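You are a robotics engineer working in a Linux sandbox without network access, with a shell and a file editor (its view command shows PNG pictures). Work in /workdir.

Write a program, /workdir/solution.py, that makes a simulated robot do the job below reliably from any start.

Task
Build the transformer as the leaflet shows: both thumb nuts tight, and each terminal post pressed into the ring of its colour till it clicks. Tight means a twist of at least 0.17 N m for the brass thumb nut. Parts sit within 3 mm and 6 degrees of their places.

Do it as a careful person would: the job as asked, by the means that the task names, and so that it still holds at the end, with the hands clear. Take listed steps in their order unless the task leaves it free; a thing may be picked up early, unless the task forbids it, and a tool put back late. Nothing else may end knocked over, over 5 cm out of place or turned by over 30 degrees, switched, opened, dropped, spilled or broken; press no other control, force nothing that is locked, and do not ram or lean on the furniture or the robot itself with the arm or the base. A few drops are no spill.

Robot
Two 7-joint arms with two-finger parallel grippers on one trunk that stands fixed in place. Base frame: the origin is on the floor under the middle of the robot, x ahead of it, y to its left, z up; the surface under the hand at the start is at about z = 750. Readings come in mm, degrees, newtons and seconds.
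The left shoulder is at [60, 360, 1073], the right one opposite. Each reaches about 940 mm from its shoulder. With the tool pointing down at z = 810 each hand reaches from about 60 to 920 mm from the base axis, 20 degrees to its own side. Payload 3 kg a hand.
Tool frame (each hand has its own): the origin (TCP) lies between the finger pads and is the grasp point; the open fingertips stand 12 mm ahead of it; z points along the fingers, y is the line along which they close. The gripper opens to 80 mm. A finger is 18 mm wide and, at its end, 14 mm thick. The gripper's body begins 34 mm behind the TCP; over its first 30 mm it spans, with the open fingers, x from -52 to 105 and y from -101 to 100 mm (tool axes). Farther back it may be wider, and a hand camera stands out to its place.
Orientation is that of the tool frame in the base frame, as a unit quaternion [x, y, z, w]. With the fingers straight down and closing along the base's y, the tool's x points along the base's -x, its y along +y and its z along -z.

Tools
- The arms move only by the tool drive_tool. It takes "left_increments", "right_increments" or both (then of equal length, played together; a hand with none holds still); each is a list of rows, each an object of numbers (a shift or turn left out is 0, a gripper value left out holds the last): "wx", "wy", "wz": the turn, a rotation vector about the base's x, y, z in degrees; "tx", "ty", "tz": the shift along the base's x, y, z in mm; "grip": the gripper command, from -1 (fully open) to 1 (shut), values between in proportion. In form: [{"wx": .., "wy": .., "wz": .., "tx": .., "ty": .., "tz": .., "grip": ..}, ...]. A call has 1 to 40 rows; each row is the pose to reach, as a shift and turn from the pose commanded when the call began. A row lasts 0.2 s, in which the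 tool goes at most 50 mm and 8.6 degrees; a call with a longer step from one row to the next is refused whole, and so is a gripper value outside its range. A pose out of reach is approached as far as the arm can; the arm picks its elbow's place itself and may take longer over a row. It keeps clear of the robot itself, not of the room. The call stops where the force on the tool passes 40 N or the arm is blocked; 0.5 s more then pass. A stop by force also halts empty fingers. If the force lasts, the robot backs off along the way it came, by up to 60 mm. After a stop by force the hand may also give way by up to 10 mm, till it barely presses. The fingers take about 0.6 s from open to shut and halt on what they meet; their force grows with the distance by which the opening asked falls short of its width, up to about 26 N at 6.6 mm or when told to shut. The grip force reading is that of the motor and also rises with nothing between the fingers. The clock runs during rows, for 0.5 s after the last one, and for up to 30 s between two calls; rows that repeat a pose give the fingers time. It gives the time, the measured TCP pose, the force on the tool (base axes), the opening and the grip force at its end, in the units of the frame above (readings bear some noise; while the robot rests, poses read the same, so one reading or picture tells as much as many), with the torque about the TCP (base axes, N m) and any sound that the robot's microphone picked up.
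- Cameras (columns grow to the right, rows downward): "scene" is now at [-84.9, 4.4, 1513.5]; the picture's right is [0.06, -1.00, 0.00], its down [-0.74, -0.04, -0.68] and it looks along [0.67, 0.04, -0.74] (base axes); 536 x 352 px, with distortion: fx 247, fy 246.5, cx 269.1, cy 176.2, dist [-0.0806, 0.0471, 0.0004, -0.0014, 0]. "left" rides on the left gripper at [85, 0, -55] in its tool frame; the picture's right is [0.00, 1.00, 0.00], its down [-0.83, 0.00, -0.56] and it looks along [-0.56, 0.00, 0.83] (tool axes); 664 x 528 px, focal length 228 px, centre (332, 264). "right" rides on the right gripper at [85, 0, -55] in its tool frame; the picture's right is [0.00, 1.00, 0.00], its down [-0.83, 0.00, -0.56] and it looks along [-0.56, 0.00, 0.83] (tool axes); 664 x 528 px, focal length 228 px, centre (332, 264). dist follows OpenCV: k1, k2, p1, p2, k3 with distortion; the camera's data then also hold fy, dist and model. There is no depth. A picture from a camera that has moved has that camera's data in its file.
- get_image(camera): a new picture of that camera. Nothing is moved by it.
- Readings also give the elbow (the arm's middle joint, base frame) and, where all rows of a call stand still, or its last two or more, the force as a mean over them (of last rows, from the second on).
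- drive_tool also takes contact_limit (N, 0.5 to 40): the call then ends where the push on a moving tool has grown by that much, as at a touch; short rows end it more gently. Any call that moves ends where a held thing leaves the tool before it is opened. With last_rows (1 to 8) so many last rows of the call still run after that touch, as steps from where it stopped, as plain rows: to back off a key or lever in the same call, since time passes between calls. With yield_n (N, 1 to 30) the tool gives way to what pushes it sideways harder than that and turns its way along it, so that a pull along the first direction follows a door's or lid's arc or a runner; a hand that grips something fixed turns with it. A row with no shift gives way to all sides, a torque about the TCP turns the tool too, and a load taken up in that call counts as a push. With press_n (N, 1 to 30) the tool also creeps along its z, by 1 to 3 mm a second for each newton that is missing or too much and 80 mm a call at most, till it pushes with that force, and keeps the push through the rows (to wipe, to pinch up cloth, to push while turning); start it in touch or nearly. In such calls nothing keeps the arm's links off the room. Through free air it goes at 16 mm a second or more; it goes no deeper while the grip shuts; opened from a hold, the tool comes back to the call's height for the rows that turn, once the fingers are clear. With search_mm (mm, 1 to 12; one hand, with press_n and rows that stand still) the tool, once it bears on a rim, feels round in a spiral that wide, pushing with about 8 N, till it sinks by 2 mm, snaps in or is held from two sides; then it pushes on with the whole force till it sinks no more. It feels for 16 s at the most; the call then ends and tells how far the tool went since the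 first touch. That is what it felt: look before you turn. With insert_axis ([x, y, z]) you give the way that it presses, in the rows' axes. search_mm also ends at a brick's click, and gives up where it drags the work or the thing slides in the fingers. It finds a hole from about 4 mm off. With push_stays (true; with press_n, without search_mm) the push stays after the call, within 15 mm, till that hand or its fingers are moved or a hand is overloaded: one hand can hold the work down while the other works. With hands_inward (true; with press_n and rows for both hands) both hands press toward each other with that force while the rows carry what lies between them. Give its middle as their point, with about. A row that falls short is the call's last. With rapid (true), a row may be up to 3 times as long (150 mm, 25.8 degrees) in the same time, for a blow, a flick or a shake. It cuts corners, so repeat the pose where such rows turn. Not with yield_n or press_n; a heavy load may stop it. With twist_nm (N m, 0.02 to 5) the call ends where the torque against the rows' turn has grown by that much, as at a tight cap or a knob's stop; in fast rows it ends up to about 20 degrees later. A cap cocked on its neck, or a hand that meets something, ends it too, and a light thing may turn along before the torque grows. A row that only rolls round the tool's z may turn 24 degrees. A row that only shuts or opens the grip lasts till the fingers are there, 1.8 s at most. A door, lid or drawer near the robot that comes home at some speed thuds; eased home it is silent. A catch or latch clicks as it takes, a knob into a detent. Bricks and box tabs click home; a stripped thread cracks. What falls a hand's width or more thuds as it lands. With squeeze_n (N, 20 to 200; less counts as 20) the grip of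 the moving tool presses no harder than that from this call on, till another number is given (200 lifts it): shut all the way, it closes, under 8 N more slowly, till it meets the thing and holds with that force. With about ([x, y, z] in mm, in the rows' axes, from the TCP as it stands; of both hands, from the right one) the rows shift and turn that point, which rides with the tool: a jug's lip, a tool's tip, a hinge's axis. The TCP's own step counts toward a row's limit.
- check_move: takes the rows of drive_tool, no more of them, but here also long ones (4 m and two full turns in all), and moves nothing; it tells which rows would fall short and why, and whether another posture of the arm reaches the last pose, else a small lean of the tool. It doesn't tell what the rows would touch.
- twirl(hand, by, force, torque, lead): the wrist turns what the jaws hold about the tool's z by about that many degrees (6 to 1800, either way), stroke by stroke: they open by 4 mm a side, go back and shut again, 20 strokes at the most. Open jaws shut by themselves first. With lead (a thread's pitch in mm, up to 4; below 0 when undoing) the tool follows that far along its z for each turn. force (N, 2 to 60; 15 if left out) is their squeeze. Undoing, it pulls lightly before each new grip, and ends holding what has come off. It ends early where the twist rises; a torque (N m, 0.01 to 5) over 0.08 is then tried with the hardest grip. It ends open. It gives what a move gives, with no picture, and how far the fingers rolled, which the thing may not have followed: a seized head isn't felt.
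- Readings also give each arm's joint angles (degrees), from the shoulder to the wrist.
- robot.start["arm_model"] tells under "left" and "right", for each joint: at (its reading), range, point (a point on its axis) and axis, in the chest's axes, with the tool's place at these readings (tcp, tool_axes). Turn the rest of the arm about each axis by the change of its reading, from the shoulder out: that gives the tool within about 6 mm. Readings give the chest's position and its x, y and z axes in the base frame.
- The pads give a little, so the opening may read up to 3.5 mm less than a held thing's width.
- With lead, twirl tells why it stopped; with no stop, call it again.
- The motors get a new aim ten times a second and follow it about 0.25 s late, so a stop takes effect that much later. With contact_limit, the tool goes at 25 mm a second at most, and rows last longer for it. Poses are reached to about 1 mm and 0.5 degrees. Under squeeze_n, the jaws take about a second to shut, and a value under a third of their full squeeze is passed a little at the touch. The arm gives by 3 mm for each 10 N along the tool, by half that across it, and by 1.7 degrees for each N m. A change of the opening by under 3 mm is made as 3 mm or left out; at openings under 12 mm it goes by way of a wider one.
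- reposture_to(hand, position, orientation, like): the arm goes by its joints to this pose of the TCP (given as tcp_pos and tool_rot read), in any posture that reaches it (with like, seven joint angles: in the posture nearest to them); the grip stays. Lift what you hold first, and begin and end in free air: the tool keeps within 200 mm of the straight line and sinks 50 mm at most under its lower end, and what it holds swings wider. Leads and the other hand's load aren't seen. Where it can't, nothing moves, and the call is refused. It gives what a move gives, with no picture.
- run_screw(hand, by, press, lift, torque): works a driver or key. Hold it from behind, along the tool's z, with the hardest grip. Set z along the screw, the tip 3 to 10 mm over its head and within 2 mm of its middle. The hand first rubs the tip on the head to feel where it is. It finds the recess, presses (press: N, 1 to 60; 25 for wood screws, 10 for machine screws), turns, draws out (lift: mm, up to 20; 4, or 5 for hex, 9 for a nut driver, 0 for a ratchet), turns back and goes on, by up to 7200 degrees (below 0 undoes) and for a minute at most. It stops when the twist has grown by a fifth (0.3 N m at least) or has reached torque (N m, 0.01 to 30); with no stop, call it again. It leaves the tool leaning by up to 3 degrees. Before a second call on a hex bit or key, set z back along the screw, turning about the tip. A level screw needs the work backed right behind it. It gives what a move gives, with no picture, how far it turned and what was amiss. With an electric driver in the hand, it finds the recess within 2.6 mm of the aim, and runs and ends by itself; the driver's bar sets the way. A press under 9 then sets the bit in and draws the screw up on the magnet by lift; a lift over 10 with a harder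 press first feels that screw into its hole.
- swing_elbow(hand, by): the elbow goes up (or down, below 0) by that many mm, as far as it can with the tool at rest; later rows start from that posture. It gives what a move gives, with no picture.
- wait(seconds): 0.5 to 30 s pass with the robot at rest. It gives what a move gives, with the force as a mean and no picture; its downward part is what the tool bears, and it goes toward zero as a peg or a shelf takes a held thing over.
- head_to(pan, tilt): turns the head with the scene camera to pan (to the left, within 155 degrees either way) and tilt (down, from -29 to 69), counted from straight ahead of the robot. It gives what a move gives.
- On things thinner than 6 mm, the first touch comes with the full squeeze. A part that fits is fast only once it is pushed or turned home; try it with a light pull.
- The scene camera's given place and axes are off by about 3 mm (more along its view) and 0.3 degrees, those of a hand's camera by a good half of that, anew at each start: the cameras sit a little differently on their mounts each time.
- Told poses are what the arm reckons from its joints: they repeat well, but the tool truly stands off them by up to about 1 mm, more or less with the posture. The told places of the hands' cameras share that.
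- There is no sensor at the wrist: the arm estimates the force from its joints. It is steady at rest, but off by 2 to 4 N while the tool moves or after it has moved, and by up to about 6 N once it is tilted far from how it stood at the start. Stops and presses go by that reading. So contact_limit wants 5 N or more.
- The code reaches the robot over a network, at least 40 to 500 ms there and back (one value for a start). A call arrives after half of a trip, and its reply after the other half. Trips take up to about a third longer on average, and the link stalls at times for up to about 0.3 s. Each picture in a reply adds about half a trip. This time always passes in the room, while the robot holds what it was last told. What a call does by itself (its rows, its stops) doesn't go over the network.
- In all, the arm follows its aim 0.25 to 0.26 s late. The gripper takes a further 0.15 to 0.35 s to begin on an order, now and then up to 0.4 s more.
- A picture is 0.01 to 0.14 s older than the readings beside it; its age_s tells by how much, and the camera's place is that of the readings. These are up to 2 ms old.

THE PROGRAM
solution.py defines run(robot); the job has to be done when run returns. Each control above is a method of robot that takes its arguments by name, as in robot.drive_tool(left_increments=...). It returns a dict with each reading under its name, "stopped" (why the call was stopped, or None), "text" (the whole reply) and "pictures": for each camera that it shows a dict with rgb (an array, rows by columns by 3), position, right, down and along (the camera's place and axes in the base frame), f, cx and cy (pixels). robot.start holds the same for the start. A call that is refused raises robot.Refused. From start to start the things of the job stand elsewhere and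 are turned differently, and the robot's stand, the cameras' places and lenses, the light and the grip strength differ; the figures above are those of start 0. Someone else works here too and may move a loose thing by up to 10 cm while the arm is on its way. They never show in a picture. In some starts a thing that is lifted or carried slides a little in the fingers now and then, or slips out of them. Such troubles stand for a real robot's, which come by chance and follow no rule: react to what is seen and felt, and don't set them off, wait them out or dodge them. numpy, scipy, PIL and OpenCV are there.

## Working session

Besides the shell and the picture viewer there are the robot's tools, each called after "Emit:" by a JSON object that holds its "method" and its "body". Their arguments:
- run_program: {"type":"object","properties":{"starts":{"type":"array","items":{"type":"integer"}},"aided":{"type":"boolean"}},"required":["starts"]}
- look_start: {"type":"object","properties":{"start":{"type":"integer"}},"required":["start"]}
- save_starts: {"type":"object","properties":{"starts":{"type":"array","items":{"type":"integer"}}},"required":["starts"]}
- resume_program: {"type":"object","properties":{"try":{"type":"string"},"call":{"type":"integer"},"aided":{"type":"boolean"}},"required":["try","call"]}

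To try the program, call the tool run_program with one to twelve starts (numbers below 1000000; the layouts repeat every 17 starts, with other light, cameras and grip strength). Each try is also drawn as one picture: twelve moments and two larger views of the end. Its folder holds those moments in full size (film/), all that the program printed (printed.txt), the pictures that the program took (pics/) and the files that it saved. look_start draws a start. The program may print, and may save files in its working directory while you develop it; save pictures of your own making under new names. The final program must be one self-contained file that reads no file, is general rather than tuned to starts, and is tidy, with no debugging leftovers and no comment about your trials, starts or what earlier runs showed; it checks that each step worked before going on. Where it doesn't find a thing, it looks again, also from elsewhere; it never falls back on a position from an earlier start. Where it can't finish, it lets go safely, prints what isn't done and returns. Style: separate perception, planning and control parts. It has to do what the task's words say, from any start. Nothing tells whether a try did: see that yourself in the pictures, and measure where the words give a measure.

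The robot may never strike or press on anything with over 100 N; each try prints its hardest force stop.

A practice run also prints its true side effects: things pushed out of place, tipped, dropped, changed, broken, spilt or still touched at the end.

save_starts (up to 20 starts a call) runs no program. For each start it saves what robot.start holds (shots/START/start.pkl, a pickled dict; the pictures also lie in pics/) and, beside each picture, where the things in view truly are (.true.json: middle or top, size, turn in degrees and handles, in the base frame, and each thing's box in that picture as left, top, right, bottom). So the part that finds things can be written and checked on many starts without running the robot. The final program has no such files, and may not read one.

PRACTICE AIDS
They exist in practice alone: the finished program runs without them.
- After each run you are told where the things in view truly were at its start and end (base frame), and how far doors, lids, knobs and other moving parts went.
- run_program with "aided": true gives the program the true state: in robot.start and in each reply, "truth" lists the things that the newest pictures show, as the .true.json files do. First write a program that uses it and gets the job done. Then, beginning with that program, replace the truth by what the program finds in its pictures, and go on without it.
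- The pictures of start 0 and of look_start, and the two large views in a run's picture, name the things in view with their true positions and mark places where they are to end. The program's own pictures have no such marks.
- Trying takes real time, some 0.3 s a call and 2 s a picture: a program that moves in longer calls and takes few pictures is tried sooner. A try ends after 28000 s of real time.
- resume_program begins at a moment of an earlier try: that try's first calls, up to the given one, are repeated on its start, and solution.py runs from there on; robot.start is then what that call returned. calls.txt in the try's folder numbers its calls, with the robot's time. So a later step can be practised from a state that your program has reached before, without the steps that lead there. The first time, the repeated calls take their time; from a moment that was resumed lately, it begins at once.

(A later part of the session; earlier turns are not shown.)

```bash
cd /workdir && ls && wc -l src/* && cat build.sh && ls runs | tail -20
```

```text
build.sh
common.py
cp.py
dev.py
devlib.py
ed.py
lg
lint.py
load.py
mp.py
pics
runs
shots
solution.py
src
src_015
src_018
start0
t1.py
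t10.py
t11.py
t12.py
t13.py
t2.py
t20.py
t21.py
t22.py
t23.py
t24.py
t25.py
t26.py
t27.py
t28.py
t29.py
t3.py
t30.py
t4.py
t5.py
t6.py
t7.py
t8.py
t9.py
tab.py
v.png
v2.png
v3.png
x1.py
x2.py
x3.py
x4.py
x5.py
x6.py
xcommon.py
xs.py
    16 src/0_head.py
    90 src/a_geom.py
   207 src/b_view.py
    97 src/c_shape.py
   104 src/d_kit.py
    53 src/e_fit.py
   192 src/f_find.py
   153 src/fz_world.py
   168 src/g_body.py
   380 src/h_plan.py
   164 src/m_arm.py
   269 src/n_hand.py
   208 src/o_build.py
  2101 total
#!/bin/bash
# build.sh [extra files]: concatenate sources into solution.py
cd /workdir; cat src/*.py "$@" > solution.py; python3 -c "
import re
s=open('/workdir/solution.py').read().rstrip()+'\n'; open('/workdir/solution.py','w').write(s); compile(s,'solution.py','exec')"
015_start5
015_start9
016_start0
017_start0
018_start1
018_start12
018_start14
018_start3
018_start6
018_start7
019_start5
020_start5
021_start16
022_start5
023_start5
024_start0
025_start1
025_start10
025_start3
025_start4
```

```bash
cd /workdir && cat src/0_head* src/a_geom* src/b_view* src/c_shape* src/d_kit*
```

```text
"""Builds the transformer kit as its leaflet shows."""
import collections
import copy
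import functools
import itertools
import re

import cv2
import numpy as np
from numpy.linalg import norm
from scipy import ndimage
from scipy.optimize import least_squares, linear_sum_assignment
from scipy.spatial import KDTree
from scipy.spatial.transform import Rotation


# ----------------------------------------------------------------------------
# Geometry helpers. A pose is a 4 x 4 matrix; lengths are mm, angles degrees.
# ----------------------------------------------------------------------------

UP = np.array([0.0, 0.0, 1.0])


def pose(position=(0, 0, 0), rotation=None):
    out = np.eye(4)
    out[:3, 3] = position
    if rotation is not None:
        out[:3, :3] = rotation
    return out


def turn(axis, degrees):
    return Rotation.from_euler(axis, degrees, degrees=True).as_matrix()


def from_rotvec(vector):
    return Rotation.from_rotvec(vector, degrees=True).as_matrix()


def to_rotvec(rotation):
    return Rotation.from_matrix(rotation).as_rotvec(degrees=True)


def flat(x, y, z, yaw):
    """The pose of something that stands level."""
    return pose((x, y, z), turn("z", yaw))


def inverse(frame):
    return np.linalg.inv(frame)


def apply(frame, points):
    return np.asarray(points, float) @ frame[:3, :3].T + frame[:3, 3]


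def shifted(frame, shift):
    return pose(frame[:3, 3] + shift, frame[:3, :3])


def raised(frame, height):
    return shifted(frame, (0, 0, height))


def nudged(frame, step):
    """The frame after a shift step[:3] and a turn step[3:] in its own axes."""
    return frame @ pose(step[:3], from_rotvec(step[3:]))


def distance(a, b):
    """How far apart two poses are, in mm and in degrees."""
    return norm(a[:3, 3] - b[:3, 3]), norm(to_rotvec(a[:3, :3] @ b[:3, :3].T))


def heading(vector):
    return float(np.degrees(np.arctan2(vector[1], vector[0])))


def direction(degrees):
    return np.array([np.cos(np.radians(degrees)), np.sin(np.radians(degrees)), 0.0])


def wrap(degrees, period=360.0):
    return (degrees + period / 2) % period - period / 2


def angle_between(a, b):
    return float(np.degrees(np.arccos(np.clip(np.dot(a, b) / norm(a) / norm(b), -1, 1))))


def box_corners(xs, ys, zs):
    return np.array(list(itertools.product(xs, ys, zs)), float)


def level_grid(xs, ys, z):
    """Points of a level plane: x by column, y by row."""
    x, y = np.meshgrid(xs, ys)
    return np.dstack([x, y, np.full(x.shape, z)])


def hand_down(yaw, lean=0.0, roll=0.0):
    """Tool axes, fingers down, with the camera on the side of the heading yaw. A lean
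    above 0 tips the hand over toward its camera; a roll tips it along its jaws."""
    return turn("z", yaw) @ turn("x", roll) @ turn("y", lean) @ turn("x", 180.0)


# ----------------------------------------------------------------------------
# Perception: pictures, and the fitting of outlines to them
# ----------------------------------------------------------------------------

TABLE = 750.0
CAMERA_PITCH = np.arctan2(85.0, 125.0)
CAMERA_MOUNT = pose((85, 0, -55), np.array([
    [0, 1, 0],
    [-np.cos(CAMERA_PITCH), 0, -np.sin(CAMERA_PITCH)],
    [-np.sin(CAMERA_PITCH), 0, np.cos(CAMERA_PITCH)]]).T)

# Log red/green, log blue/green and log brightness, each less that of the bench's wood.
TINTS = {
    "wood": (0, 0, -0.05), "pale": (-0.04, -0.06, 0.3), "brown": (0.15, 0.07, -0.4), "slate": (-0.3, 0.37, -0.25),
    "moss": (-0.5, 0.12, -0.15), "copper": (0.27, -0.2, 0.05), "brass": (0.03, -0.46, 0), "steel": (-0.17, 0.26, -0.05),
    "white": (-0.19, 0.24, 0.65), "black": (-0.12, 0.2, -0.7), "red": (0.7, 0.13, -0.2), "yellow": (0, -0.85, 0.1),
    "green": (-0.75, -0.2, -0.2), "blue": (-0.45, 0.75, -0.05)}
TINT_WEIGHTS = np.array([1, 1, 0.3], np.float32)


class View:
    """A hand camera's picture, with the tool pose that it was taken from."""

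    def __init__(self, picture, opening, mount=CAMERA_MOUNT, wood=None):
        axes = np.array([picture[k] for k in ("right", "down", "along")], float).T
        told = pose(picture["position"], Rotation.from_matrix(axes).as_matrix())
        self.tool = told @ inverse(CAMERA_MOUNT)
        self.camera = self.tool @ mount
        self.opening = opening
        self.focal = picture["f"]
        self.centre = np.array([picture["cx"], picture["cy"]]) - 0.5
        self.rgb = np.asarray(picture["rgb"], np.float32)
        self.smooth = cv2.GaussianBlur(self.rgb, (0, 0), 0.7)
        self.free = self._free_of_gripper()
        logs = np.log(self.smooth + 4)
        tint = np.dstack([logs[..., 0] - logs[..., 1], logs[..., 2] - logs[..., 1], logs.mean(axis=2)])
        self.wood = self._tint_of_wood(tint, wood)
        known = np.array(list(TINTS.values()), np.float32) * TINT_WEIGHTS
        self.labels = np.argmax(((tint - self.wood) * TINT_WEIGHTS) @ known.T - np.sum(known ** 2, axis=1) / 2, axis=2)

    @property
    def eye(self):
        return self.camera[:3, 3]

    def project(self, points):
        local = (np.asarray(points, float) - self.eye) @ self.camera[:3, :3]
        return self.focal * local[..., :2] / np.maximum(local[..., 2:], 1e-3) + self.centre

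    def on_level(self, pixels, height):
        """Where the rays through these pixels meet a level plane."""
        plane = (np.asarray(pixels, float) - self.centre) / self.focal
        rays = np.concatenate([plane, np.ones_like(plane[..., :1])], -1) @ self.camera[:3, :3].T
        return self.eye + rays * ((height - self.eye[2]) / np.minimum(rays[..., 2:], -1e-3))

    def sample(self, pixels, image=None):
        pixels = np.asarray(pixels, np.float32)
        grid = pixels.reshape(-1, pixels.shape[-2], 2)
        image = self.smooth if image is None else image
        values = cv2.remap(image, grid[..., 0], grid[..., 1], cv2.INTER_LINEAR)
        return values.reshape(pixels.shape[:-1] + image.shape[2:])

    def shows(self, pixels):
        """Which of these pixels lie in the picture and are not hidden by the hand."""
        return self.sample(pixels, self.free) > 0.99

    def rectified(self, image, grid):
        """An image of this view as it lies on a level grid."""
        steps = np.c_[grid[0, 1] - grid[0, 0], grid[1, 0] - grid[0, 0], grid[0, 0] - self.eye]
        lens = np.array([[self.focal, 0, self.centre[0]], [0, self.focal, self.centre[1]], [0, 0, 1]])
        return cv2.warpPerspective(image, lens @ self.camera[:3, :3].T @ steps, grid.shape[1::-1],
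                                   flags=cv2.INTER_LINEAR | cv2.WARP_INVERSE_MAP)

    def nearness(self):
        """An image of 100 mm over the distance of the bench, 0 where the view runs flat."""
        rows, columns = np.indices(self.free.shape)
        ranges = norm(self.on_level(np.dstack([columns, rows]), TABLE) - self.eye, axis=2)
        return np.where(ranges < 3.5 * (self.eye[2] - TABLE), 100 / ranges, 0).astype(np.float32)

    def coloured(self, colours):
        """An image that is 1 where the picture has one of these colours, else 0."""
        return np.array([name in colours for name in TINTS], np.float32)[self.labels]

    def _tint_of_wood(self, tint, expected):
        if expected is None:
            pixels = self.project(level_grid(np.arange(400.0, 800, 5), np.arange(-400.0, 350, 5), TABLE))
            return np.median(self.sample(pixels, tint)[self.shows(pixels)], axis=0)
        some = tint[::4, ::4].reshape(-1, 3)
        alike = some[norm((some - expected) * (1, 1, 0.1), axis=1) < 0.07]
        return np.median(alike, axis=0) if len(alike) > 2000 else expected

    def _free_of_gripper(self):
        free = np.zeros(self.rgb.shape[:2], np.float32)
        free[3:-3, 3:-3] = 1
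        half = self.opening / 2
        solids = [box_corners((-20, 20), (-105, 105), (-50, -33))]
        for side in (-1, 1):
            pad = box_corners((-9.5, 9.5), (side * (half - 0.5), side * (half + 15)), (-6.5, 12.5))
            root = box_corners((-11, 11), (side * (half + 11), side * (half + 28)), (-36, -24))
            solids += [pad, np.vstack([pad[(pad[:, 2] < 0) & (abs(pad[:, 1]) > half + 1)]
                                       - (0, side * 6, 0), pad[abs(pad[:, 1]) > half + 1], root])]
        for corners in solids:
            fill_hull(free, self.project(apply(self.tool, corners)), 0)
        return free


def fill_hull(image, pixels, value):
    hull = cv2.convexHull(np.round(8 * np.clip(pixels, -4000, 4000)).astype(np.int32))
    cv2.fillConvexPoly(image, hull, value, shift=3)


class Edges:
    """Points on the edges of a thing, with the direction of the edge at each."""

    def __init__(self, points, tangents):
        self.points = np.asarray(points, float).reshape(-1, 3)
        self.tangents = np.asarray(tangents, float).reshape(-1, 3)

    def __add__(self, other):
        return Edges(np.vstack([self.points, other.points]), np.vstack([self.tangents, other.tangents]))

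    def __getitem__(self, chosen):
        return Edges(self.points[chosen], self.tangents[chosen])

    def __len__(self):
        return len(self.points)

    def moved(self, frame):
        return Edges(apply(frame, self.points), self.tangents @ frame[:3, :3].T)


NO_EDGES = Edges([], [])


def line(start, end, count=None):
    start, end = np.array(start, float), np.array(end, float)
    count = count or max(2, int(norm(end - start) / 1.5))
    share = (np.arange(count)[:, None] + 0.5) / count
    return Edges(start + share * (end - start), np.tile((end - start) / norm(end - start), (count, 1)))


def circle(x, y, z, radius, count=24):
    angle = (np.arange(count) + 0.5) * 2 * np.pi / count
    cos, sin, zero = np.cos(angle), np.sin(angle), 0 * angle
    return Edges(np.c_[x + radius * cos, y + radius * sin, zero + z], np.c_[-sin, cos, zero])


def rectangle(half_x, half_y, z, corner=1.5, x=0.0, spacing=1.5):
    """A level rectangle, less its corners."""
    a, b = half_x - corner, half_y - corner
    na, nb = max(2, int(2 * a / spacing)), max(2, int(2 * b / spacing))
    return (line((x - a, -half_y, z), (x + a, -half_y, z), na) + line((x + half_x, -b, z), (x + half_x, b, z), nb)
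            + line((x + a, half_y, z), (x - a, half_y, z), na) + line((x - half_x, b, z), (x - half_x, -b, z), nb))


def image_normals(view, edges):
    pixels = view.project(edges.points)
    along = view.project(edges.points + 0.2 * edges.tangents) - pixels
    along /= np.maximum(norm(along, axis=1, keepdims=True), 1e-9)
    return pixels, np.c_[along[:, 1], -along[:, 0]]


def find_edges(view, edges, reach):
    """For each edge point, the nearest sharp change of colour across the edge: its
    pixel, the direction across, and how much it is to be trusted (0 to 1)."""
    pixels, normals = image_normals(view, edges)
    offsets = np.arange(-reach - 1.5, reach + 1.51, 0.5)
    profile = view.sample(pixels[:, None] + offsets[:, None] * normals[:, None])
    change = norm(profile[:, 2:] - profile[:, :-2], axis=2)
    offsets, inner = offsets[2:-2], change[:, 1:-1]
    peaks = (inner >= change[:, :-2]) & (inner >= change[:, 2:])
    best = np.argmax(peaks * np.sqrt(inner) * np.exp(-0.5 * (offsets / reach) ** 2), axis=1)
    rows = np.arange(len(best))
    before, at, after = (change[rows, best + k] for k in range(3))
    fine = 0.25 * (before - after) / np.minimum(before - 2 * at + after, -1e-6)
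    found = pixels + (offsets[best] + np.clip(fine, -0.25, 0.25))[:, None] * normals
    level = np.maximum(profile.mean(axis=(1, 2)), 30.0)
    return found, normals, peaks[rows, best] * np.clip((at / level - 0.03) / 0.10, 0, 1)


def fit_edges(predict, count, prior, reaches=(4, 3, 2, 1.5, 1.5)):
    """Adjust `count` numbers, starting at 0, till the predicted edges lie on the pictured
    ones. predict(numbers) gives a list of (view, edges), always of the same points;
    prior is how far each number is expected to be off. Returns the numbers and the
    share of the points that found their edge."""
    numbers, support = np.zeros(count), 0.0
    stiffness = np.diag(1.0 / np.broadcast_to(prior, count) ** 2)
    for reach in reaches:
        found = [find_edges(view, edges, reach) for view, edges in predict(numbers)]
        targets, normals, trust = (np.concatenate(part) for part in zip(*found))

        def misses(values):
            pixels = np.vstack([view.project(edges.points) for view, edges in predict(values)])
            return np.sum((pixels - targets) * normals, axis=1)

        miss = misses(numbers)
        slope = np.stack([(misses(numbers + 0.01 * unit) - miss) / 0.01 for unit in np.eye(count)], 1)
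        step = np.zeros(count)
        for scale in (reach, reach / 2, reach / 3, reach / 3):
            weight = trust / (1 + ((miss + slope @ step) / scale) ** 2) ** 2
            step = -np.linalg.solve(slope.T @ (slope * weight[:, None]) + stiffness,
                                    slope.T @ (weight * miss) + stiffness @ numbers)
        numbers = numbers + step
        support = float(np.mean((trust > 0.25) & (abs(miss + slope @ step) < 0.8)))
    return numbers, support


class Prism:
    """A convex polygon (anticlockwise) drawn out along z; its rims may be bevelled."""

    def __init__(self, polygon, bottom, top, rims=("top", "bottom"), sides=True, spacing=1.5, bevel=0.0):
        self.polygon, self.bottom, self.top = np.array(polygon, float), bottom, top
        self.sides, self.spacing = sides, spacing
        following = np.roll(self.polygon, -1, axis=0)
        along = (following - self.polygon) / norm(following - self.polygon, axis=1, keepdims=True)
        self.outward = np.c_[along[:, 1], -along[:, 0], 0 * along[:, 0]]
        self.walls = np.sum(self.outward[:, :2] * self.polygon, axis=1)
        self.normals, self.offsets = np.vstack([self.outward, UP, -UP]), np.r_[self.walls, top, -bottom]
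        self.corners = np.vstack([np.c_[self.polygon, np.full(len(along), z)] for z in (bottom, top)])
        self.rims = NO_EDGES
        for rim in rims:
            sign, z = (1, top - bevel) if rim == "top" else (-1, bottom + bevel)
            for a, b, outward in zip(self.polygon, following, self.outward):
                side = line((*a, z), (*b, z), max(1, round(norm(b - a) / spacing)))
                self.rims += side.moved(pose(-bevel * outward))
            if bevel:
                self.normals = np.vstack([self.normals, (self.outward + sign * UP) / np.sqrt(2)])
                self.offsets = np.r_[self.offsets, (self.walls - bevel + sign * z) / np.sqrt(2)]

    def edges(self, eye):
        """The rims, and the two sides as they are seen from the eye."""
        edges = self.rims
        if self.sides:
            facing = self.outward @ eye > self.walls
            for corner in self.polygon[facing != np.roll(facing, 1)]:
                edges += line((*corner, self.bottom + 1), (*corner, self.top - 1),
                              max(2, int((self.top - self.bottom) / self.spacing)))
        return edges

    def surface(self):
        """Points a few mm apart on the sides and on both ends."""
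        closed = np.vstack([self.polygon, self.polygon[:1]])
        walked = np.r_[0, np.cumsum(norm(np.diff(closed, axis=0), axis=1))]
        stops = np.linspace(0, walked[-1], max(6, int(walked[-1] / 4)), endpoint=False)
        outline = np.c_[np.interp(stops, walked, closed[:, 0]), np.interp(stops, walked, closed[:, 1])]
        heights = np.linspace(self.bottom, self.top, 2 + int((self.top - self.bottom) / 9))
        inner = (outline[::2] + outline.mean(axis=0)) / 2
        return np.vstack([np.c_[ring, np.full(len(ring), z)]
                          for ring, levels in ((outline, heights), (inner, (self.bottom, self.top))) for z in levels])

    def hides(self, points, eye, margin=-0.25):
        room = self.offsets + margin - points @ self.normals.T
        rate = (eye - points) @ self.normals.T
        share = room / np.where(abs(rate) < 1e-9, 1e-9, rate)
        enters = np.max(np.where(rate < 0, share, 0), axis=1)
        leaves = np.min(np.where(rate >= 0, share, 1), axis=1)
        return np.maximum(enters, 0) < leaves


def round_section(radius, x=0.0, count=32):
    angle = (np.arange(count) + 0.5) * 2 * np.pi / count
    return np.c_[x + radius * np.cos(angle), radius * np.sin(angle)]


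def box_section(half_x, half_y, corner=0.0, x=0.0):
    arc = np.linspace(0, np.pi / 2, 5) if corner else np.zeros(1)
    quarters = [np.c_[x + sx * (half_x - corner) + corner * np.cos(arc + k * np.pi / 2),
                      sy * (half_y - corner) + corner * np.sin(arc + k * np.pi / 2)]
                for k, (sx, sy) in enumerate(((1, 1), (-1, 1), (-1, -1), (1, -1)))]
    return np.vstack(quarters)


class Shape:
    """A thing as prisms, with further edges such as the rims of its holes."""

    def __init__(self, prisms, marks=NO_EDGES):
        self.prisms, self.marks = prisms, marks
        self.corners = np.vstack([prism.corners for prism in prisms])
        self.middle = (prisms[0].corners.min(axis=0) + prisms[0].corners.max(axis=0)) / 2
        self.radius = norm(self.corners - self.middle, axis=1).max()
        self.surface = np.vstack([prism.surface() for prism in prisms])

    def hides(self, frame, points, eye, margin=-0.25):
        back = inverse(frame)
        points, eye = apply(back, points), apply(back, eye)
        return np.any([prism.hides(points, eye, margin) for prism in self.prisms], axis=0)

    def draw(self, image, frame, view, origin=0):
        """Set the shape's silhouette to 1, in an image that begins at the pixel `origin`."""
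        for prism in self.prisms:
            fill_hull(image, view.project(apply(frame, prism.corners)) - origin, 1)

    def visible(self, frame, view, others=()):
        """The edges, in the thing's own axes, that the view shows; others are
        (shape, frame) of things that may stand in the way."""
        eye = apply(inverse(frame), view.eye)
        edges = sum((prism.edges(eye) for prism in self.prisms), self.marks)
        points = apply(frame, edges.points)
        shown = ~self.hides(frame, points, view.eye) & view.shows(view.project(points))
        for shape, where in others:
            shown &= ~shape.hides(where, points, view.eye, 0.3)
        return edges[shown]


# ----------------------------------------------------------------------------
# The kit. A part's origin lies in the middle of the face that it sits on, its
# x runs along its length and its z points up when it is in its place.
# ----------------------------------------------------------------------------

LIMB_X, LIMB_HALF, LIMB_SHOULDER, LIMB_TOP = 35.0, 10.8, 92.2, 95.0
ROD_X, ROD_TOP = 76.0, 141.0
BOARD_THICKNESS, BLOCK_HEIGHT = 8.0, 12.0
POST_HEIGHT, PIN_LENGTH, POST_RADIUS = 20.0, 10.0, 7.3
SOCKET_X = (-44.0, -22.0, 0.0, 22.0, 44.0)
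POST_COLOURS = ("black", "red", "yellow", "green", "blue")
AS_BUILT, ON_SIDE, ON_END, OVERTURNED = np.eye(3), turn("x", 90), turn("y", 90), turn("x", 180)


class Rest:
    """A way in which a shape lies on a level; it looks the same after a turn by `period`."""

    def __init__(self, shape, rotation, period):
        shift = -rotation @ shape.middle
        shift[2] = -(shape.corners @ rotation.T)[:, 2].min()
        self.pose, self.period = pose(shift, rotation), period
        self.upright, self.level = rotation is AS_BUILT, abs(rotation[2, 2]) > 0.5
        self.top = apply(self.pose, shape.prisms[0].corners)[:, 2].max()


class Kind:
    """A kind of thing: its shape, its colours, and the ways in which and levels on which it may lie,
    the usual ones first. The accent, (colours, corners), is a patch that tells its two ends apart."""

    def __init__(self, name, shape, colours, rests, accent=None, levels=(TABLE,)):
        self.name, self.shape, self.colours, self.accent, self.levels = name, shape, colours, accent, levels
        self.rests = [Rest(shape, *rest) for rest in rests]
        self.height = shape.corners[:, 2].max()


def holes(xs, z, radius, count=16):
    return sum((circle(x, 0, z, radius, count) for x in xs), NO_EDGES)


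def ring_kind(name, height, colours):
    shape = Shape([Prism(box_section(25, 25, 9), 0, height, spacing=2)],
                  rectangle(11.35, 11.35, height, corner=1) + rectangle(11.35, 11.35, 0, corner=1))
    return Kind(name, shape, colours, [(AS_BUILT, 90), (ON_SIDE, 180)])


def post_kind(colour):
    shape = Shape([Prism(round_section(POST_RADIUS, count=24), 0, POST_HEIGHT, spacing=1.2, bevel=0.25),
                   Prism(round_section(2.8, count=12), -PIN_LENGTH, 0, rims=("bottom",), spacing=1.0, bevel=0.25)])
    colours = {"black": ("black", "steel"), "yellow": ("yellow", "brass")}.get(colour, (colour,))
    return Kind(colour + " post", shape, colours, [(ON_END, 360), (OVERTURNED, 1)], (("brass", "yellow"), shape.prisms[1].corners))


CORE = Kind("core", Shape(
    [Prism(box_section(94.4, 44.5, 2), 0, 6.4, rims=("top",), sides=False, spacing=3),
     Prism(box_section(68, 20), 6, 28, rims=(), sides=False)]
    + [Prism(box_section(LIMB_HALF, LIMB_HALF, 0, x), 30, LIMB_SHOULDER, rims=("top",), spacing=2) for x in (-LIMB_X, LIMB_X)]
    + [Prism(round_section(2.8, x, 24), 30, ROD_TOP - 2, rims=(), spacing=2) for x in (-ROD_X, ROD_X)]),
    ("slate", "steel", "black"), [(AS_BUILT, 180)])
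SPACER = ring_kind("spacer", 10, ("moss",))
COPPER_COIL = ring_kind("copper coil", 24, ("copper",))
TAPED_COIL = ring_kind("taped coil", 20, ("yellow", "brass"))
YOKE = Kind("yoke", Shape([Prism(box_section(86, 11), 0, 16, rims=("top",), spacing=3, bevel=0.6)], holes((-ROD_X, ROD_X), 16, 3.3)),
            ("steel", "black", "white"), [(AS_BUILT, 180)])
SLEEVE = Kind("sleeve", Shape([Prism(round_section(9.85), 0, 14, bevel=0.2)]),
              ("white", "steel"), [(AS_BUILT, 1), (ON_SIDE, 180)])
BOARD = Kind("board", Shape([Prism(box_section(89, 24, 4), 0, BOARD_THICKNESS, rims=("top",), sides=False, spacing=3, bevel=0.3)],
                            holes((-ROD_X, ROD_X) + SOCKET_X, BOARD_THICKNESS, 3.2) + holes(SOCKET_X, BOARD_THICKNESS, 10.4, 24)),
             ("brown",) + POST_COLOURS, [(AS_BUILT, 360)],
             (("white", "steel"), box_corners((-30, 52), (-20, -13), [BOARD_THICKNESS])), (TABLE + BLOCK_HEIGHT, TABLE))
NUT = Kind("nut", Shape([Prism(round_section(12.3), 4.3, 14, bevel=0.3),
                         Prism(round_section(7.7), 0, 4.3, rims=("bottom",), sides=False, bevel=0.3)],
                        circle(0, 0, 14, 3.3) + circle(0, 0, 0, 3.3)),
           ("brass", "yellow"), [(AS_BUILT, 1), (OVERTURNED, 1), (ON_SIDE, 360)])
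POSTS = {colour: post_kind(colour) for colour in POST_COLOURS}
RACK = Kind("rack", Shape([Prism(box_section(100, 18, 3), 0, 14, rims=("top",), sides=False, spacing=3)],
                          holes((-80, -40, 0, 40, 80), 14, 3.5)), ("pale",), [(AS_BUILT, 180)])
BLOCK = Kind("block", Shape([Prism(box_section(60, 12), 0, BLOCK_HEIGHT)]), ("pale",), [(AS_BUILT, 180)])
KIT = [CORE, BOARD, YOKE, RACK] + [TAPED_COIL, COPPER_COIL] * 2 + [SPACER] * 4 + [SLEEVE, NUT] * 2 + list(POSTS.values())


class Thing:
    """One thing on the bench. Its frame is None while its place is not known; once
    it is built in, its seat is its pose in the core's axes."""

    def __init__(self, kind, frame=None, rest=None, quality=0.0):
        self.kind, self.frame, self.rest, self.quality = kind, frame, rest, quality
        self.seat = None

    @property
    def base(self):
        """The level pose under its middle, on what it lies on."""
        return self.frame @ inverse(self.rest.pose)

    @property
    def middle(self):
        return apply(self.frame, self.kind.shape.middle)

    @property
    def perched(self):
        """Whether it has come to lie on some other thing."""
        return all(abs(self.base[2, 3] - level) > 1 for level in self.kind.levels)

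    def at(self, base):
        return Thing(self.kind, base @ self.rest.pose, self.rest)
```

```bash
cd /workdir && cat src/e_fit* src/f_find* src/fz_world*
```

```text
def pad_edges(opening):
    """The outline of both dark finger pads, in tool axes."""
    edges = NO_EDGES
    for side in (-1, 1):
        def at(x, depth, z):
            return x, side * (opening / 2 + depth), z
        edges += (line(at(8.6, 9.29, -4.5), at(8.6, 9.29, 8.5), 14) + line(at(7, 7.92, -5.3), at(-7, 7.92, -5.3), 10)
                  + line(at(-8.75, 2.5, -4.99), at(-8.75, 7, -4.99), 6) + line(at(8.6, 2.5, 10.06), at(8.6, 8, 10.06), 6))
    return edges


def calibrate_camera(view):
    """Where the camera truly sits on the hand, from where it sees the finger pads."""
    pads = pad_edges(view.opening).moved(view.tool)
    brightness = np.log(view.smooth.mean(axis=2) + 8)
    pixels, normals = image_normals(view, pads)
    shifts = np.array(list(itertools.product(np.arange(-25.0, 26.0), repeat=2)))[:, None]
    seen = []
    for outline, across in zip(np.split(pixels, 2), np.split(normals, 2)):
        outward = 1.5 * across * np.sign(np.sum((outline - outline.mean(0)) * across, axis=1))[:, None]
        contrast = (view.sample(outline + shifts + outward, brightness)
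                    - view.sample(outline + shifts - outward, brightness))
        seen.append(outline + shifts[np.clip(contrast, -0.5, 0.5).mean(axis=1).argmax()])

    def remounted(error):
        other = copy.copy(view)
        other.camera = view.tool @ nudged(CAMERA_MOUNT, error)
        return other

    rough = least_squares(lambda shift: (remounted(np.r_[shift, 0, 0, 0]).project(pads.points) - np.vstack(seen)).ravel(),
                          np.zeros(3)).x
    rough = np.r_[rough, 0, 0, 0]
    fine, support = fit_edges(lambda error: [(remounted(rough + error), pads)], 6, (10, 10, 10, 0.02, 0.02, 0.3))
    return nudged(CAMERA_MOUNT, rough + fine), support


def refine(shape, frame, views, prior, others=(), pivot=None, reaches=(3, 2, 1.5)):
    """The pose near `frame` at which the shape fits the views best, and how well (0 to 1).
    prior: the expected errors along and about the axes of `pivot` (else of the frame)."""
    support = 0.0
    for stage in (reaches, reaches[-1:] * 2):
        seen = [(view, shape.visible(frame, view, others)) for view in views]
        seen = [(view, edges) for view, edges in seen if len(edges) >= 8]
        if not seen:
            return frame, 0.0
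        about = frame if pivot is None else pivot
        rest = inverse(about) @ frame
        step, support = fit_edges(
            lambda step: [(view, edges.moved(nudged(about, step) @ rest)) for view, edges in seen], 6, prior, stage)
        frame = nudged(about, step) @ rest
    return frame, support


def area_grid(area, step, height):
    """An area is (x from, x to, y from, y to)."""
    return level_grid(np.arange(*area[:2], step), np.arange(*area[2:], step), height)


def area_round(point, reach):
    return point[0] - reach, point[0] + reach, point[1] - reach, point[1] + reach


def cover(view, things):
    """An image that is 1 where the view shows neither the hand nor any of these things."""
    hidden = np.zeros(view.free.shape, np.uint8)
    for thing in things:
        thing.kind.shape.draw(hidden, thing.frame, view)
    return view.free * (cv2.dilate(hidden, np.ones((5, 5), np.uint8)) == 0)


def likeness(kind, frame, view, usable):
    """How much more of the kind's colours lies in its silhouette than round it (1 at
    best), and the share of the silhouette that could be looked at."""
    pixels = view.project(apply(frame, kind.shape.corners))
    band = int(np.clip(4 * view.focal / norm(frame[:3, 3] - view.eye), 3, 10))
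    low = np.floor(np.clip(pixels.min(axis=0), -300, 900)).astype(int) - band - 2
    size = np.ceil(np.clip(pixels.max(axis=0), -300, 900)).astype(int) + band + 2 - low
    inside = np.zeros(size[::-1], np.uint8)
    kind.shape.draw(inside, frame, view, low)
    around = cv2.dilate(inside, np.ones((2 * band + 1,) * 2, np.uint8)) - cv2.dilate(inside, np.ones((3, 3), np.uint8))

    def crop(image):
        return cv2.warpAffine(image, np.c_[np.eye(2), -low], tuple(map(int, size)), flags=cv2.INTER_NEAREST)

    usable = crop(usable)
    colour = crop(view.coloured(kind.colours + (kind.accent[0] if kind.accent else ()))) * usable
    fill, spill = ((colour * part).sum() / max((usable * part).sum(), 1) for part in (inside, around))
    return float(fill - spill), float((usable * inside).sum() / max(inside.sum(), 1))


def shows_collar(base, view):
    """Whether a nut that lies flat has its collar up; its other face is plain."""
    rings = np.array([apply(base, circle(0, 0, 14, radius).points) for radius in np.arange(5.5, 10.6, 0.5)])
    brightness = view.sample(view.project(rings)).mean(axis=2)
    return np.sort(np.ptp(brightness, axis=0))[-12:].mean() > 0.24 * brightness.mean()


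class Sight:
    """Some views, less what known things hide in them."""

    def __init__(self, views, known=()):
        self.views, self.known = views, list(known)
        self.usable = [cover(view, self.known) for view in views]
        self.weights = [usable * view.nearness ** 6 for view, usable in zip(views, self.usable)]

    def from_above(self, area, step, colours, heights):
        """How much each spot of an area has these colours at all of these heights."""
        shares = []
        for height in heights:
            grid = area_grid(area, step, height)
            total = sum(view.rectified(np.dstack([weight * view.coloured(colours), weight]), grid)
                        for view, weight in zip(self.views, self.weights))
            shares.append(np.where(total[..., 1] > 0, total[..., 0] / np.maximum(total[..., 1], 1e-20), 0.3))
        return np.min(shares, axis=0).astype(np.float32)

    def showing(self, thing):
        """The two nearest views that show most of a thing's place, with what is usable of them."""
        nearest = sorted(zip(self.views, self.usable), key=lambda pair: norm(pair[0].eye - thing.middle))
        return list(itertools.islice((pair for pair in nearest if likeness(thing.kind, thing.frame, *pair)[1] > 0.45), 2))

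    def check(self, thing):
        """The thing as fitted to the nearest views, with a quality from 0 to 1."""
        kind, chosen = thing.kind, self.showing(thing)
        if not chosen:
            return Thing(kind, thing.frame, thing.rest)
        others = [(other.kind.shape, other.frame) for other in self.known if norm(other.middle - thing.middle) < 250]
        frame, support = refine(kind.shape, thing.frame, [view for view, _ in chosen], (4, 4, 0.6, 0.01, 0.01, 6),
                                others, thing.base, (5, 3, 2, 1.5))
        colour = np.mean([likeness(kind, frame, *pair)[0] for pair in chosen])
        base = frame @ inverse(thing.rest.pose)
        frame = flat(*base[:2, 3], thing.base[2, 3], heading(base[:, 0])) @ thing.rest.pose
        return Thing(kind, frame, thing.rest, float(np.sqrt(max(colour, 0) * support)))

    def search(self, kind, rest, level, area, step, count):
        """The places in an area that are most like the kind, lying on this level."""
        grid = area_grid(area, step, level)
        heights = level + rest.top * np.array((0.1, 0.95) if rest.level else (0.5,))
        body = self.from_above(area, step, kind.colours, heights)
        accent = kind.accent and self.from_above(area, step, kind.accent[0], heights[-1:])
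        yaws = np.arange(0, rest.period, min(12.0, 150 * step / kind.shape.radius))
        scores = []
        for yaw in yaws:
            frame = flat(0, 0, 0, yaw) @ rest.pose
            kernels = template(kind, frame, step)
            scores.append(cv2.filter2D(body, -1, kernels[0], borderType=cv2.BORDER_REPLICATE))
            if kind.accent:
                scores[-1] += 0.25 * cv2.filter2D(accent, -1, kernels[1])
        best, chosen = np.max(scores, axis=0), np.argmax(scores, axis=0)
        sightings = []
        while len(sightings) < count and best.max() > 0.3:
            peak = np.unravel_index(best.argmax(), best.shape)
            sightings.append(self.check(Thing(kind, flat(*grid[peak], yaws[chosen[peak]]) @ rest.pose, rest)))
            best[norm(grid - grid[peak], axis=2) < 0.7 * kind.shape.radius + 3] = 0
        return sightings


def template(kind, frame, step):
    """Filters that answer to the kind's footprint, and to its accent, seen from above."""
    half, fine = int((kind.shape.radius + 8) / step), 3

    def footprint(corners, grown=0.0):
        image = np.zeros(((2 * half + 1) * fine,) * 2, np.uint8)
        fill_hull(image, (apply(frame, corners)[:, :2] / step + half + 0.5) * fine - 0.5, 1)
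        image = cv2.distanceTransform(1 - image, cv2.DIST_L2, 3) <= grown * fine / step
        return cv2.resize(image.astype(np.float32), (2 * half + 1,) * 2, interpolation=cv2.INTER_AREA)

    body = footprint(kind.shape.prisms[0].corners)
    accent = footprint(kind.accent[1]) if kind.accent else 0 * body
    around = (footprint(kind.shape.prisms[0].corners, 6) - body) * (1 - accent)
    return body / body.sum() - around / around.sum(), accent / max(accent.sum(), 1)


def overlap(one, other):
    """Whether two sightings claim the same spot."""
    def holds(outer, inner):
        local = apply(inverse(outer.frame), inner.middle)
        return np.all(abs(local - outer.kind.shape.middle)[:2] < np.ptp(outer.kind.shape.corners, axis=0)[:2] / 2 + 2)
    return norm((one.middle - other.middle)[:2]) < 12 or any(
        a.rest.level and holds(a, b) for a, b in ((one, other), (other, one)))


def find_things(missing, known, views, area, step, least, any_rest=False):
    """Give the missing things the best places that the views offer, large things first."""
    known = list(known)
    for low, high, coarseness in ((140, np.inf, 2), (60, 140, 1.6), (25, 60, 1.3), (0, 25, 1)):
        wanted = [thing for thing in missing if low <= thing.kind.shape.radius < high]
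        if not wanted:
            continue
        sight, sightings = Sight(views, known), []
        for kind in dict.fromkeys(thing.kind for thing in wanted):
            count = 4 + sum(thing.kind is kind for thing in wanted)
            for rest, level in list(itertools.product(kind.rests, kind.levels))[:None if any_rest else 1]:
                sightings += sight.search(kind, rest, level, area, step * coarseness, count)
        for seen in sorted(sightings, key=lambda seen: -seen.quality):
            thing = next((thing for thing in wanted if thing.kind is seen.kind and thing.frame is None), None)
            if thing and seen.quality > least and not any(overlap(seen, other) for other in known):
                thing.frame, thing.rest, thing.quality = seen.frame, seen.rest, seen.quality
                known.append(thing)


SURVEY_AREA = (300.0, 1040.0, -700.0, 560.0)
BENCH_AREA, MAP_STEP = (280.0, 1160.0, -900.0, 640.0), 4.0
CLUTTER_HEIGHT, LEAFLET_HEIGHT, LEAFLET_LEAN = 36.0, 270.0, 0.62


class BenchMap:
    """Where the bench is bare, and what stands on it besides the kit. Whatever reaches
    far back from bare wood is taken for a leaflet, which leans away from the robot."""

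    def __init__(self, views, things):
        self.grid = area_grid(BENCH_AREA, MAP_STEP, TABLE)
        wood = np.max([view.rectified(cv2.blur(view.coloured(("wood", "pale")), (3, 3)) * view.free * (view.nearness > 0.17),
                                      self.grid) for view in views], axis=0) > 0.9
        wood = ndimage.binary_opening(wood, np.ones((3, 3)))
        for thing in things:
            under = np.zeros(wood.shape, np.uint8)
            fill_hull(under, self._cells(apply(thing.frame, thing.kind.shape.corners)), 1)
            wood |= ndimage.binary_dilation(under, iterations=4)
        pieces, _ = ndimage.label(wood)
        self.bare = ~ndimage.binary_opening(pieces != np.argmax(np.bincount(pieces[wood])), np.ones((4, 4)))
        self.room = ndimage.distance_transform_edt(self.bare) * MAP_STEP
        self.points = self._obstacles()

    def _cells(self, points):
        return (np.asarray(points)[..., :2] - self.grid[0, 0, :2]) / MAP_STEP

    def room_at(self, point):
        column, row = np.round(self._cells(point)).astype(int)
        return self.room[row, column]

    def _obstacles(self):
        columns = np.arange(self.bare.shape[1])
        front = np.maximum.accumulate(np.where(self.bare, columns, -1), axis=1)
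        back = np.minimum.accumulate(np.where(self.bare, columns, columns[-1])[:, ::-1], axis=1)[:, ::-1]
        taken = ndimage.binary_opening(~self.bare & (front >= 0), np.ones((4, 4)))
        leaning = taken & ((back - front) * MAP_STEP > 120) & (np.cumsum(self.bare, axis=1) * MAP_STEP > 200)
        leaning = ndimage.binary_opening(leaning, np.ones((8, 8)))
        height = np.where(leaning, np.minimum((columns - front) * MAP_STEP / LEAFLET_LEAN, LEAFLET_HEIGHT), CLUTTER_HEIGHT) * taken
        lowest = ndimage.minimum_filter(height, 5)
        points = [self.grid[row, column] + (0, 0, z)
                  for row, column in 2 * np.argwhere(taken[::2, ::2])
                  for z in np.arange(height[row, column], lowest[row, column] - 1, -14)]
        return np.reshape(points, (-1, 3))


class World:
    """What is known of the bench and of the things on it."""

    def __init__(self):
        self.things = [Thing(kind) for kind in KIT]
        self.core, self.board = self.of_kind(CORE)[0], self.of_kind(BOARD)[0]
        self.fixtures, self.bench, self.mishaps = [], None, []

    def of_kind(self, kind):
        return [thing for thing in self.things if thing.kind is kind]

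    def missing(self):
        return [thing for thing in self.things if thing.frame is None]

    def known(self, but=None):
        return [thing for thing in self.things + self.fixtures if thing.frame is not None and thing is not but]

    def built(self, but=None):
        return [thing for thing in self.known(but) if thing is self.core or thing.seat is not None]

    def loose(self):
        return [thing for thing in self.things if thing.frame is not None and thing.seat is None and thing is not self.core]

    def obstacles(self, ignored=()):
        points = surfaces(thing for thing in self.known() if thing not in ignored)
        return np.vstack([points, self.bench.points]) if self.bench else points

    def wariness(self, side, tool):
        """A cost for poses like those at which this arm has run into trouble."""
        return sum(25 * np.exp(-norm(np.divide(distance(tool, other), (60, 25))) ** 2)
                   for arm, other in self.mishaps if arm == side)

    def support(self, seat):
        return (self.board if seat.on_board else self.core).frame

    def move_core(self, frame):
        """Stand the core at a frame, its x to the robot's right, and take along what sits on it."""
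        self.core.frame = flat(*frame[:2, 3], TABLE, wrap(heading(frame[:, 0]) + 90, 180) - 90)
        for thing in self.built(but=self.core):
            thing.frame = self.core.frame @ thing.seat

    def build_in(self, thing, seat, yaw):
        thing.frame = self.support(seat) @ flat(seat.x, 0, seat.height, yaw)
        thing.seat, seat.part = inverse(self.core.frame) @ thing.frame, thing

    def survey(self, views):
        """Find all that is missing, and map the rest of the bench."""
        find_things(self.missing(), self.known(), views, SURVEY_AREA, 2.0, 0.45, any_rest=self.bench is not None)
        if self.board in self.loose() and self.board.base[2, 3] > TABLE + 1 and not self.fixtures:
            self.fixtures.append(Thing(BLOCK, raised(self.board.base, -BLOCK_HEIGHT), BLOCK.rests[0]))
        if self.core.frame is not None:
            self.move_core(self.core.frame)
        self.bench = BenchMap(views, self.known())

    def review(self, views, point):
        """Check the loose things round a point, and look there for those that are missing."""
        for thing in self.loose():
            if norm((thing.middle - point)[:2]) < 100 + thing.kind.shape.radius:
                sight = Sight(views, self.known(thing))
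                if sight.showing(thing):
                    seen = sight.check(thing)
                    thing.frame = seen.frame if seen.quality > 0.45 else None
        find_things(self.missing(), self.known(), views, area_round(point, 250), 2.0, 0.55, any_rest=True)

    def find_perched(self, thing, views, point):
        """Look round a point for a missing thing that lies on other things, or leans on them."""
        kind = thing.kind
        sight = Sight(views, [other for other in self.known() if other.kind.colours[0] in kind.colours])
        tops = {2 * round(apply(other.frame, prism.corners)[:, 2].max() / 2) for other in self.known()
                for prism in other.kind.shape.prisms[:2] if norm((other.middle - point)[:2]) < 220}
        sightings = [seen for level in tops | {TABLE + 3} for rest in kind.rests
                     for seen in sight.search(kind, rest, level, area_round(point, 170), 2.0 + kind.shape.radius / 50, 1)]
        seen = max(sightings, key=lambda seen: seen.quality, default=Thing(kind))
        if seen.quality > 0.35:
            thing.frame, thing.rest, thing.quality = seen.frame, seen.rest, seen.quality

    def follow(self, thing, view, reach):
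        """Find a loose thing again within reach of its last place. Returns whether it is there."""
        sight, seen = Sight([view], self.known(thing)), Thing(thing.kind)
        if thing.perched:
            sight = Sight([view])
        else:
            find_things([seen], sight.known, [view], area_round(thing.middle, reach), 1.5, 0.55, any_rest=True)
        seen = max(seen, sight.check(thing), key=lambda seen: seen.quality + 0.05 * (seen.rest is thing.rest))
        if seen.quality <= (0.3 if thing.perched else 0.55):
            return False
        if thing.kind is NUT and seen.rest.level:
            faces = [sight.check(Thing(NUT, seen.base @ rest.pose, rest)) for rest in NUT.rests[:2]]
            seen = faces[int(shows_collar(faces[0].base, view))]
        turned = heading((inverse(thing.base) @ seen.base)[:, 0])
        base = seen.base @ flat(0, 0, 0, wrap(turned, seen.rest.period) - turned)
        thing.frame, thing.rest, thing.quality = base @ seen.rest.pose, seen.rest, seen.quality
        return True

    def follow_core(self, view, hiding=()):
        """Fit the core anew, by the board once that is on. Returns whether it is still about where it was."""
        thing = self.core if self.board.seat is None else self.board
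        others = [(other.kind.shape, other.frame) for other in self.built(but=thing)] + list(hiding)
        fits = [refine(thing.kind.shape, thing.frame @ flat(x, y, 0, 0), [view], (2, 2, 1, 0.01, 0.01, 1), others)
                for x, y in ((0, 0), (3, 3), (3, -3), (-3, 3), (-3, -3))]
        frame, self.core.quality = max(fits, key=lambda fit: fit[1] + 0.05 * (fit is fits[0]))
        if self.core.quality > 0.45:
            self.move_core(frame)
        return self.core.quality > 0.45

    def find_core(self, view):
        """Find the core again, with all that sits on it. Returns whether the view shows it."""
        thing, last = self.core if self.board.seat is None else self.board, self.core.frame
        sightings = Sight([view]).search(thing.kind, thing.rest, thing.frame[2, 3], area_round(thing.middle, 250), 3.0, 4)
        fits = []
        for frame in [last] + [seen.frame for seen in sightings]:
            self.move_core(frame)
            if self.follow_core(view) and self.follow_core(view):
                fits.append((self.core.quality, self.core.frame))
        self.move_core(max(fits, key=lambda fit: fit[0], default=(0, last))[1])
        return bool(fits)

    def height_seen(self, seat, view):
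        """How far above its seat the view shows a part that was put on; None if it is not there."""
        others = [(other.kind.shape, other.frame) for other in self.built(but=seat.part)]
        fits = [refine(seat.kind.shape, raised(seat.part.frame, height), [view], (0.3, 0.3, 2, 0.2, 0.2, 1), others)
                for height in np.arange(0, seat.entry - seat.height + 2, 3)]
        frame, seat.part.quality = max(fits, key=lambda fit: fit[1] + 0.1 * (fit is fits[0]))
        return frame[2, 3] - seat.part.frame[2, 3] if seat.part.quality > 0.55 else None

    def ring_colours(self, view):
        """The colour of each ring on the board, from its left end on."""
        def share(x, colour):
            ring = circle(x, 0, BOARD_THICKNESS, 6) + circle(x, 0, BOARD_THICKNESS, 8)
            pixels = view.project(apply(self.board.frame, ring.points))
            return view.sample(pixels, view.coloured(POSTS[colour].colours)).mean()

        shares = np.array([[share(x, colour) for colour in POST_COLOURS] for x in SOCKET_X])
        rings, colours = linear_sum_assignment(shares, maximize=True)
        return [POST_COLOURS[index] for index in colours] if np.sort(shares[rings, colours])[1] > 0.5 else None


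def hold_seen(kind, hold, view):
    """How a thing lies in the jaws, where it may have sunk or swung from `hold`, and the
    quality (0 to 1) of that sighting."""
    pivot = flat(*view.tool[:3, 3], heading(view.tool[:, 1]) - 90)

    def fitted(start, swing):
        frame, support = refine(kind.shape, start, [view], (0.3, 0.3, 2, 0.2, swing, 0.3), pivot=pivot)
        return frame, float(np.sqrt(max(likeness(kind, frame, view, view.free)[0], 0) * support))

    best = fitted(view.tool @ hold, 0.02)
    for sunk in (3, 6, 9):
        best = max(best, fitted(raised(view.tool @ hold, -sunk), 0.02), key=lambda fit: fit[1] + 0.04 * (fit is best))
    starts = [view.tool @ pose(rotation=turn("y", swing)) @ inverse(view.tool) @ best[0] for swing in (0, -6, 6, -12, 12)]
    swung = max((fitted(start, 4) for start in starts), key=lambda fit: fit[1])
    frame, quality = swung if swung[1] > best[1] + 0.08 else best
    return inverse(view.tool) @ frame, quality
```

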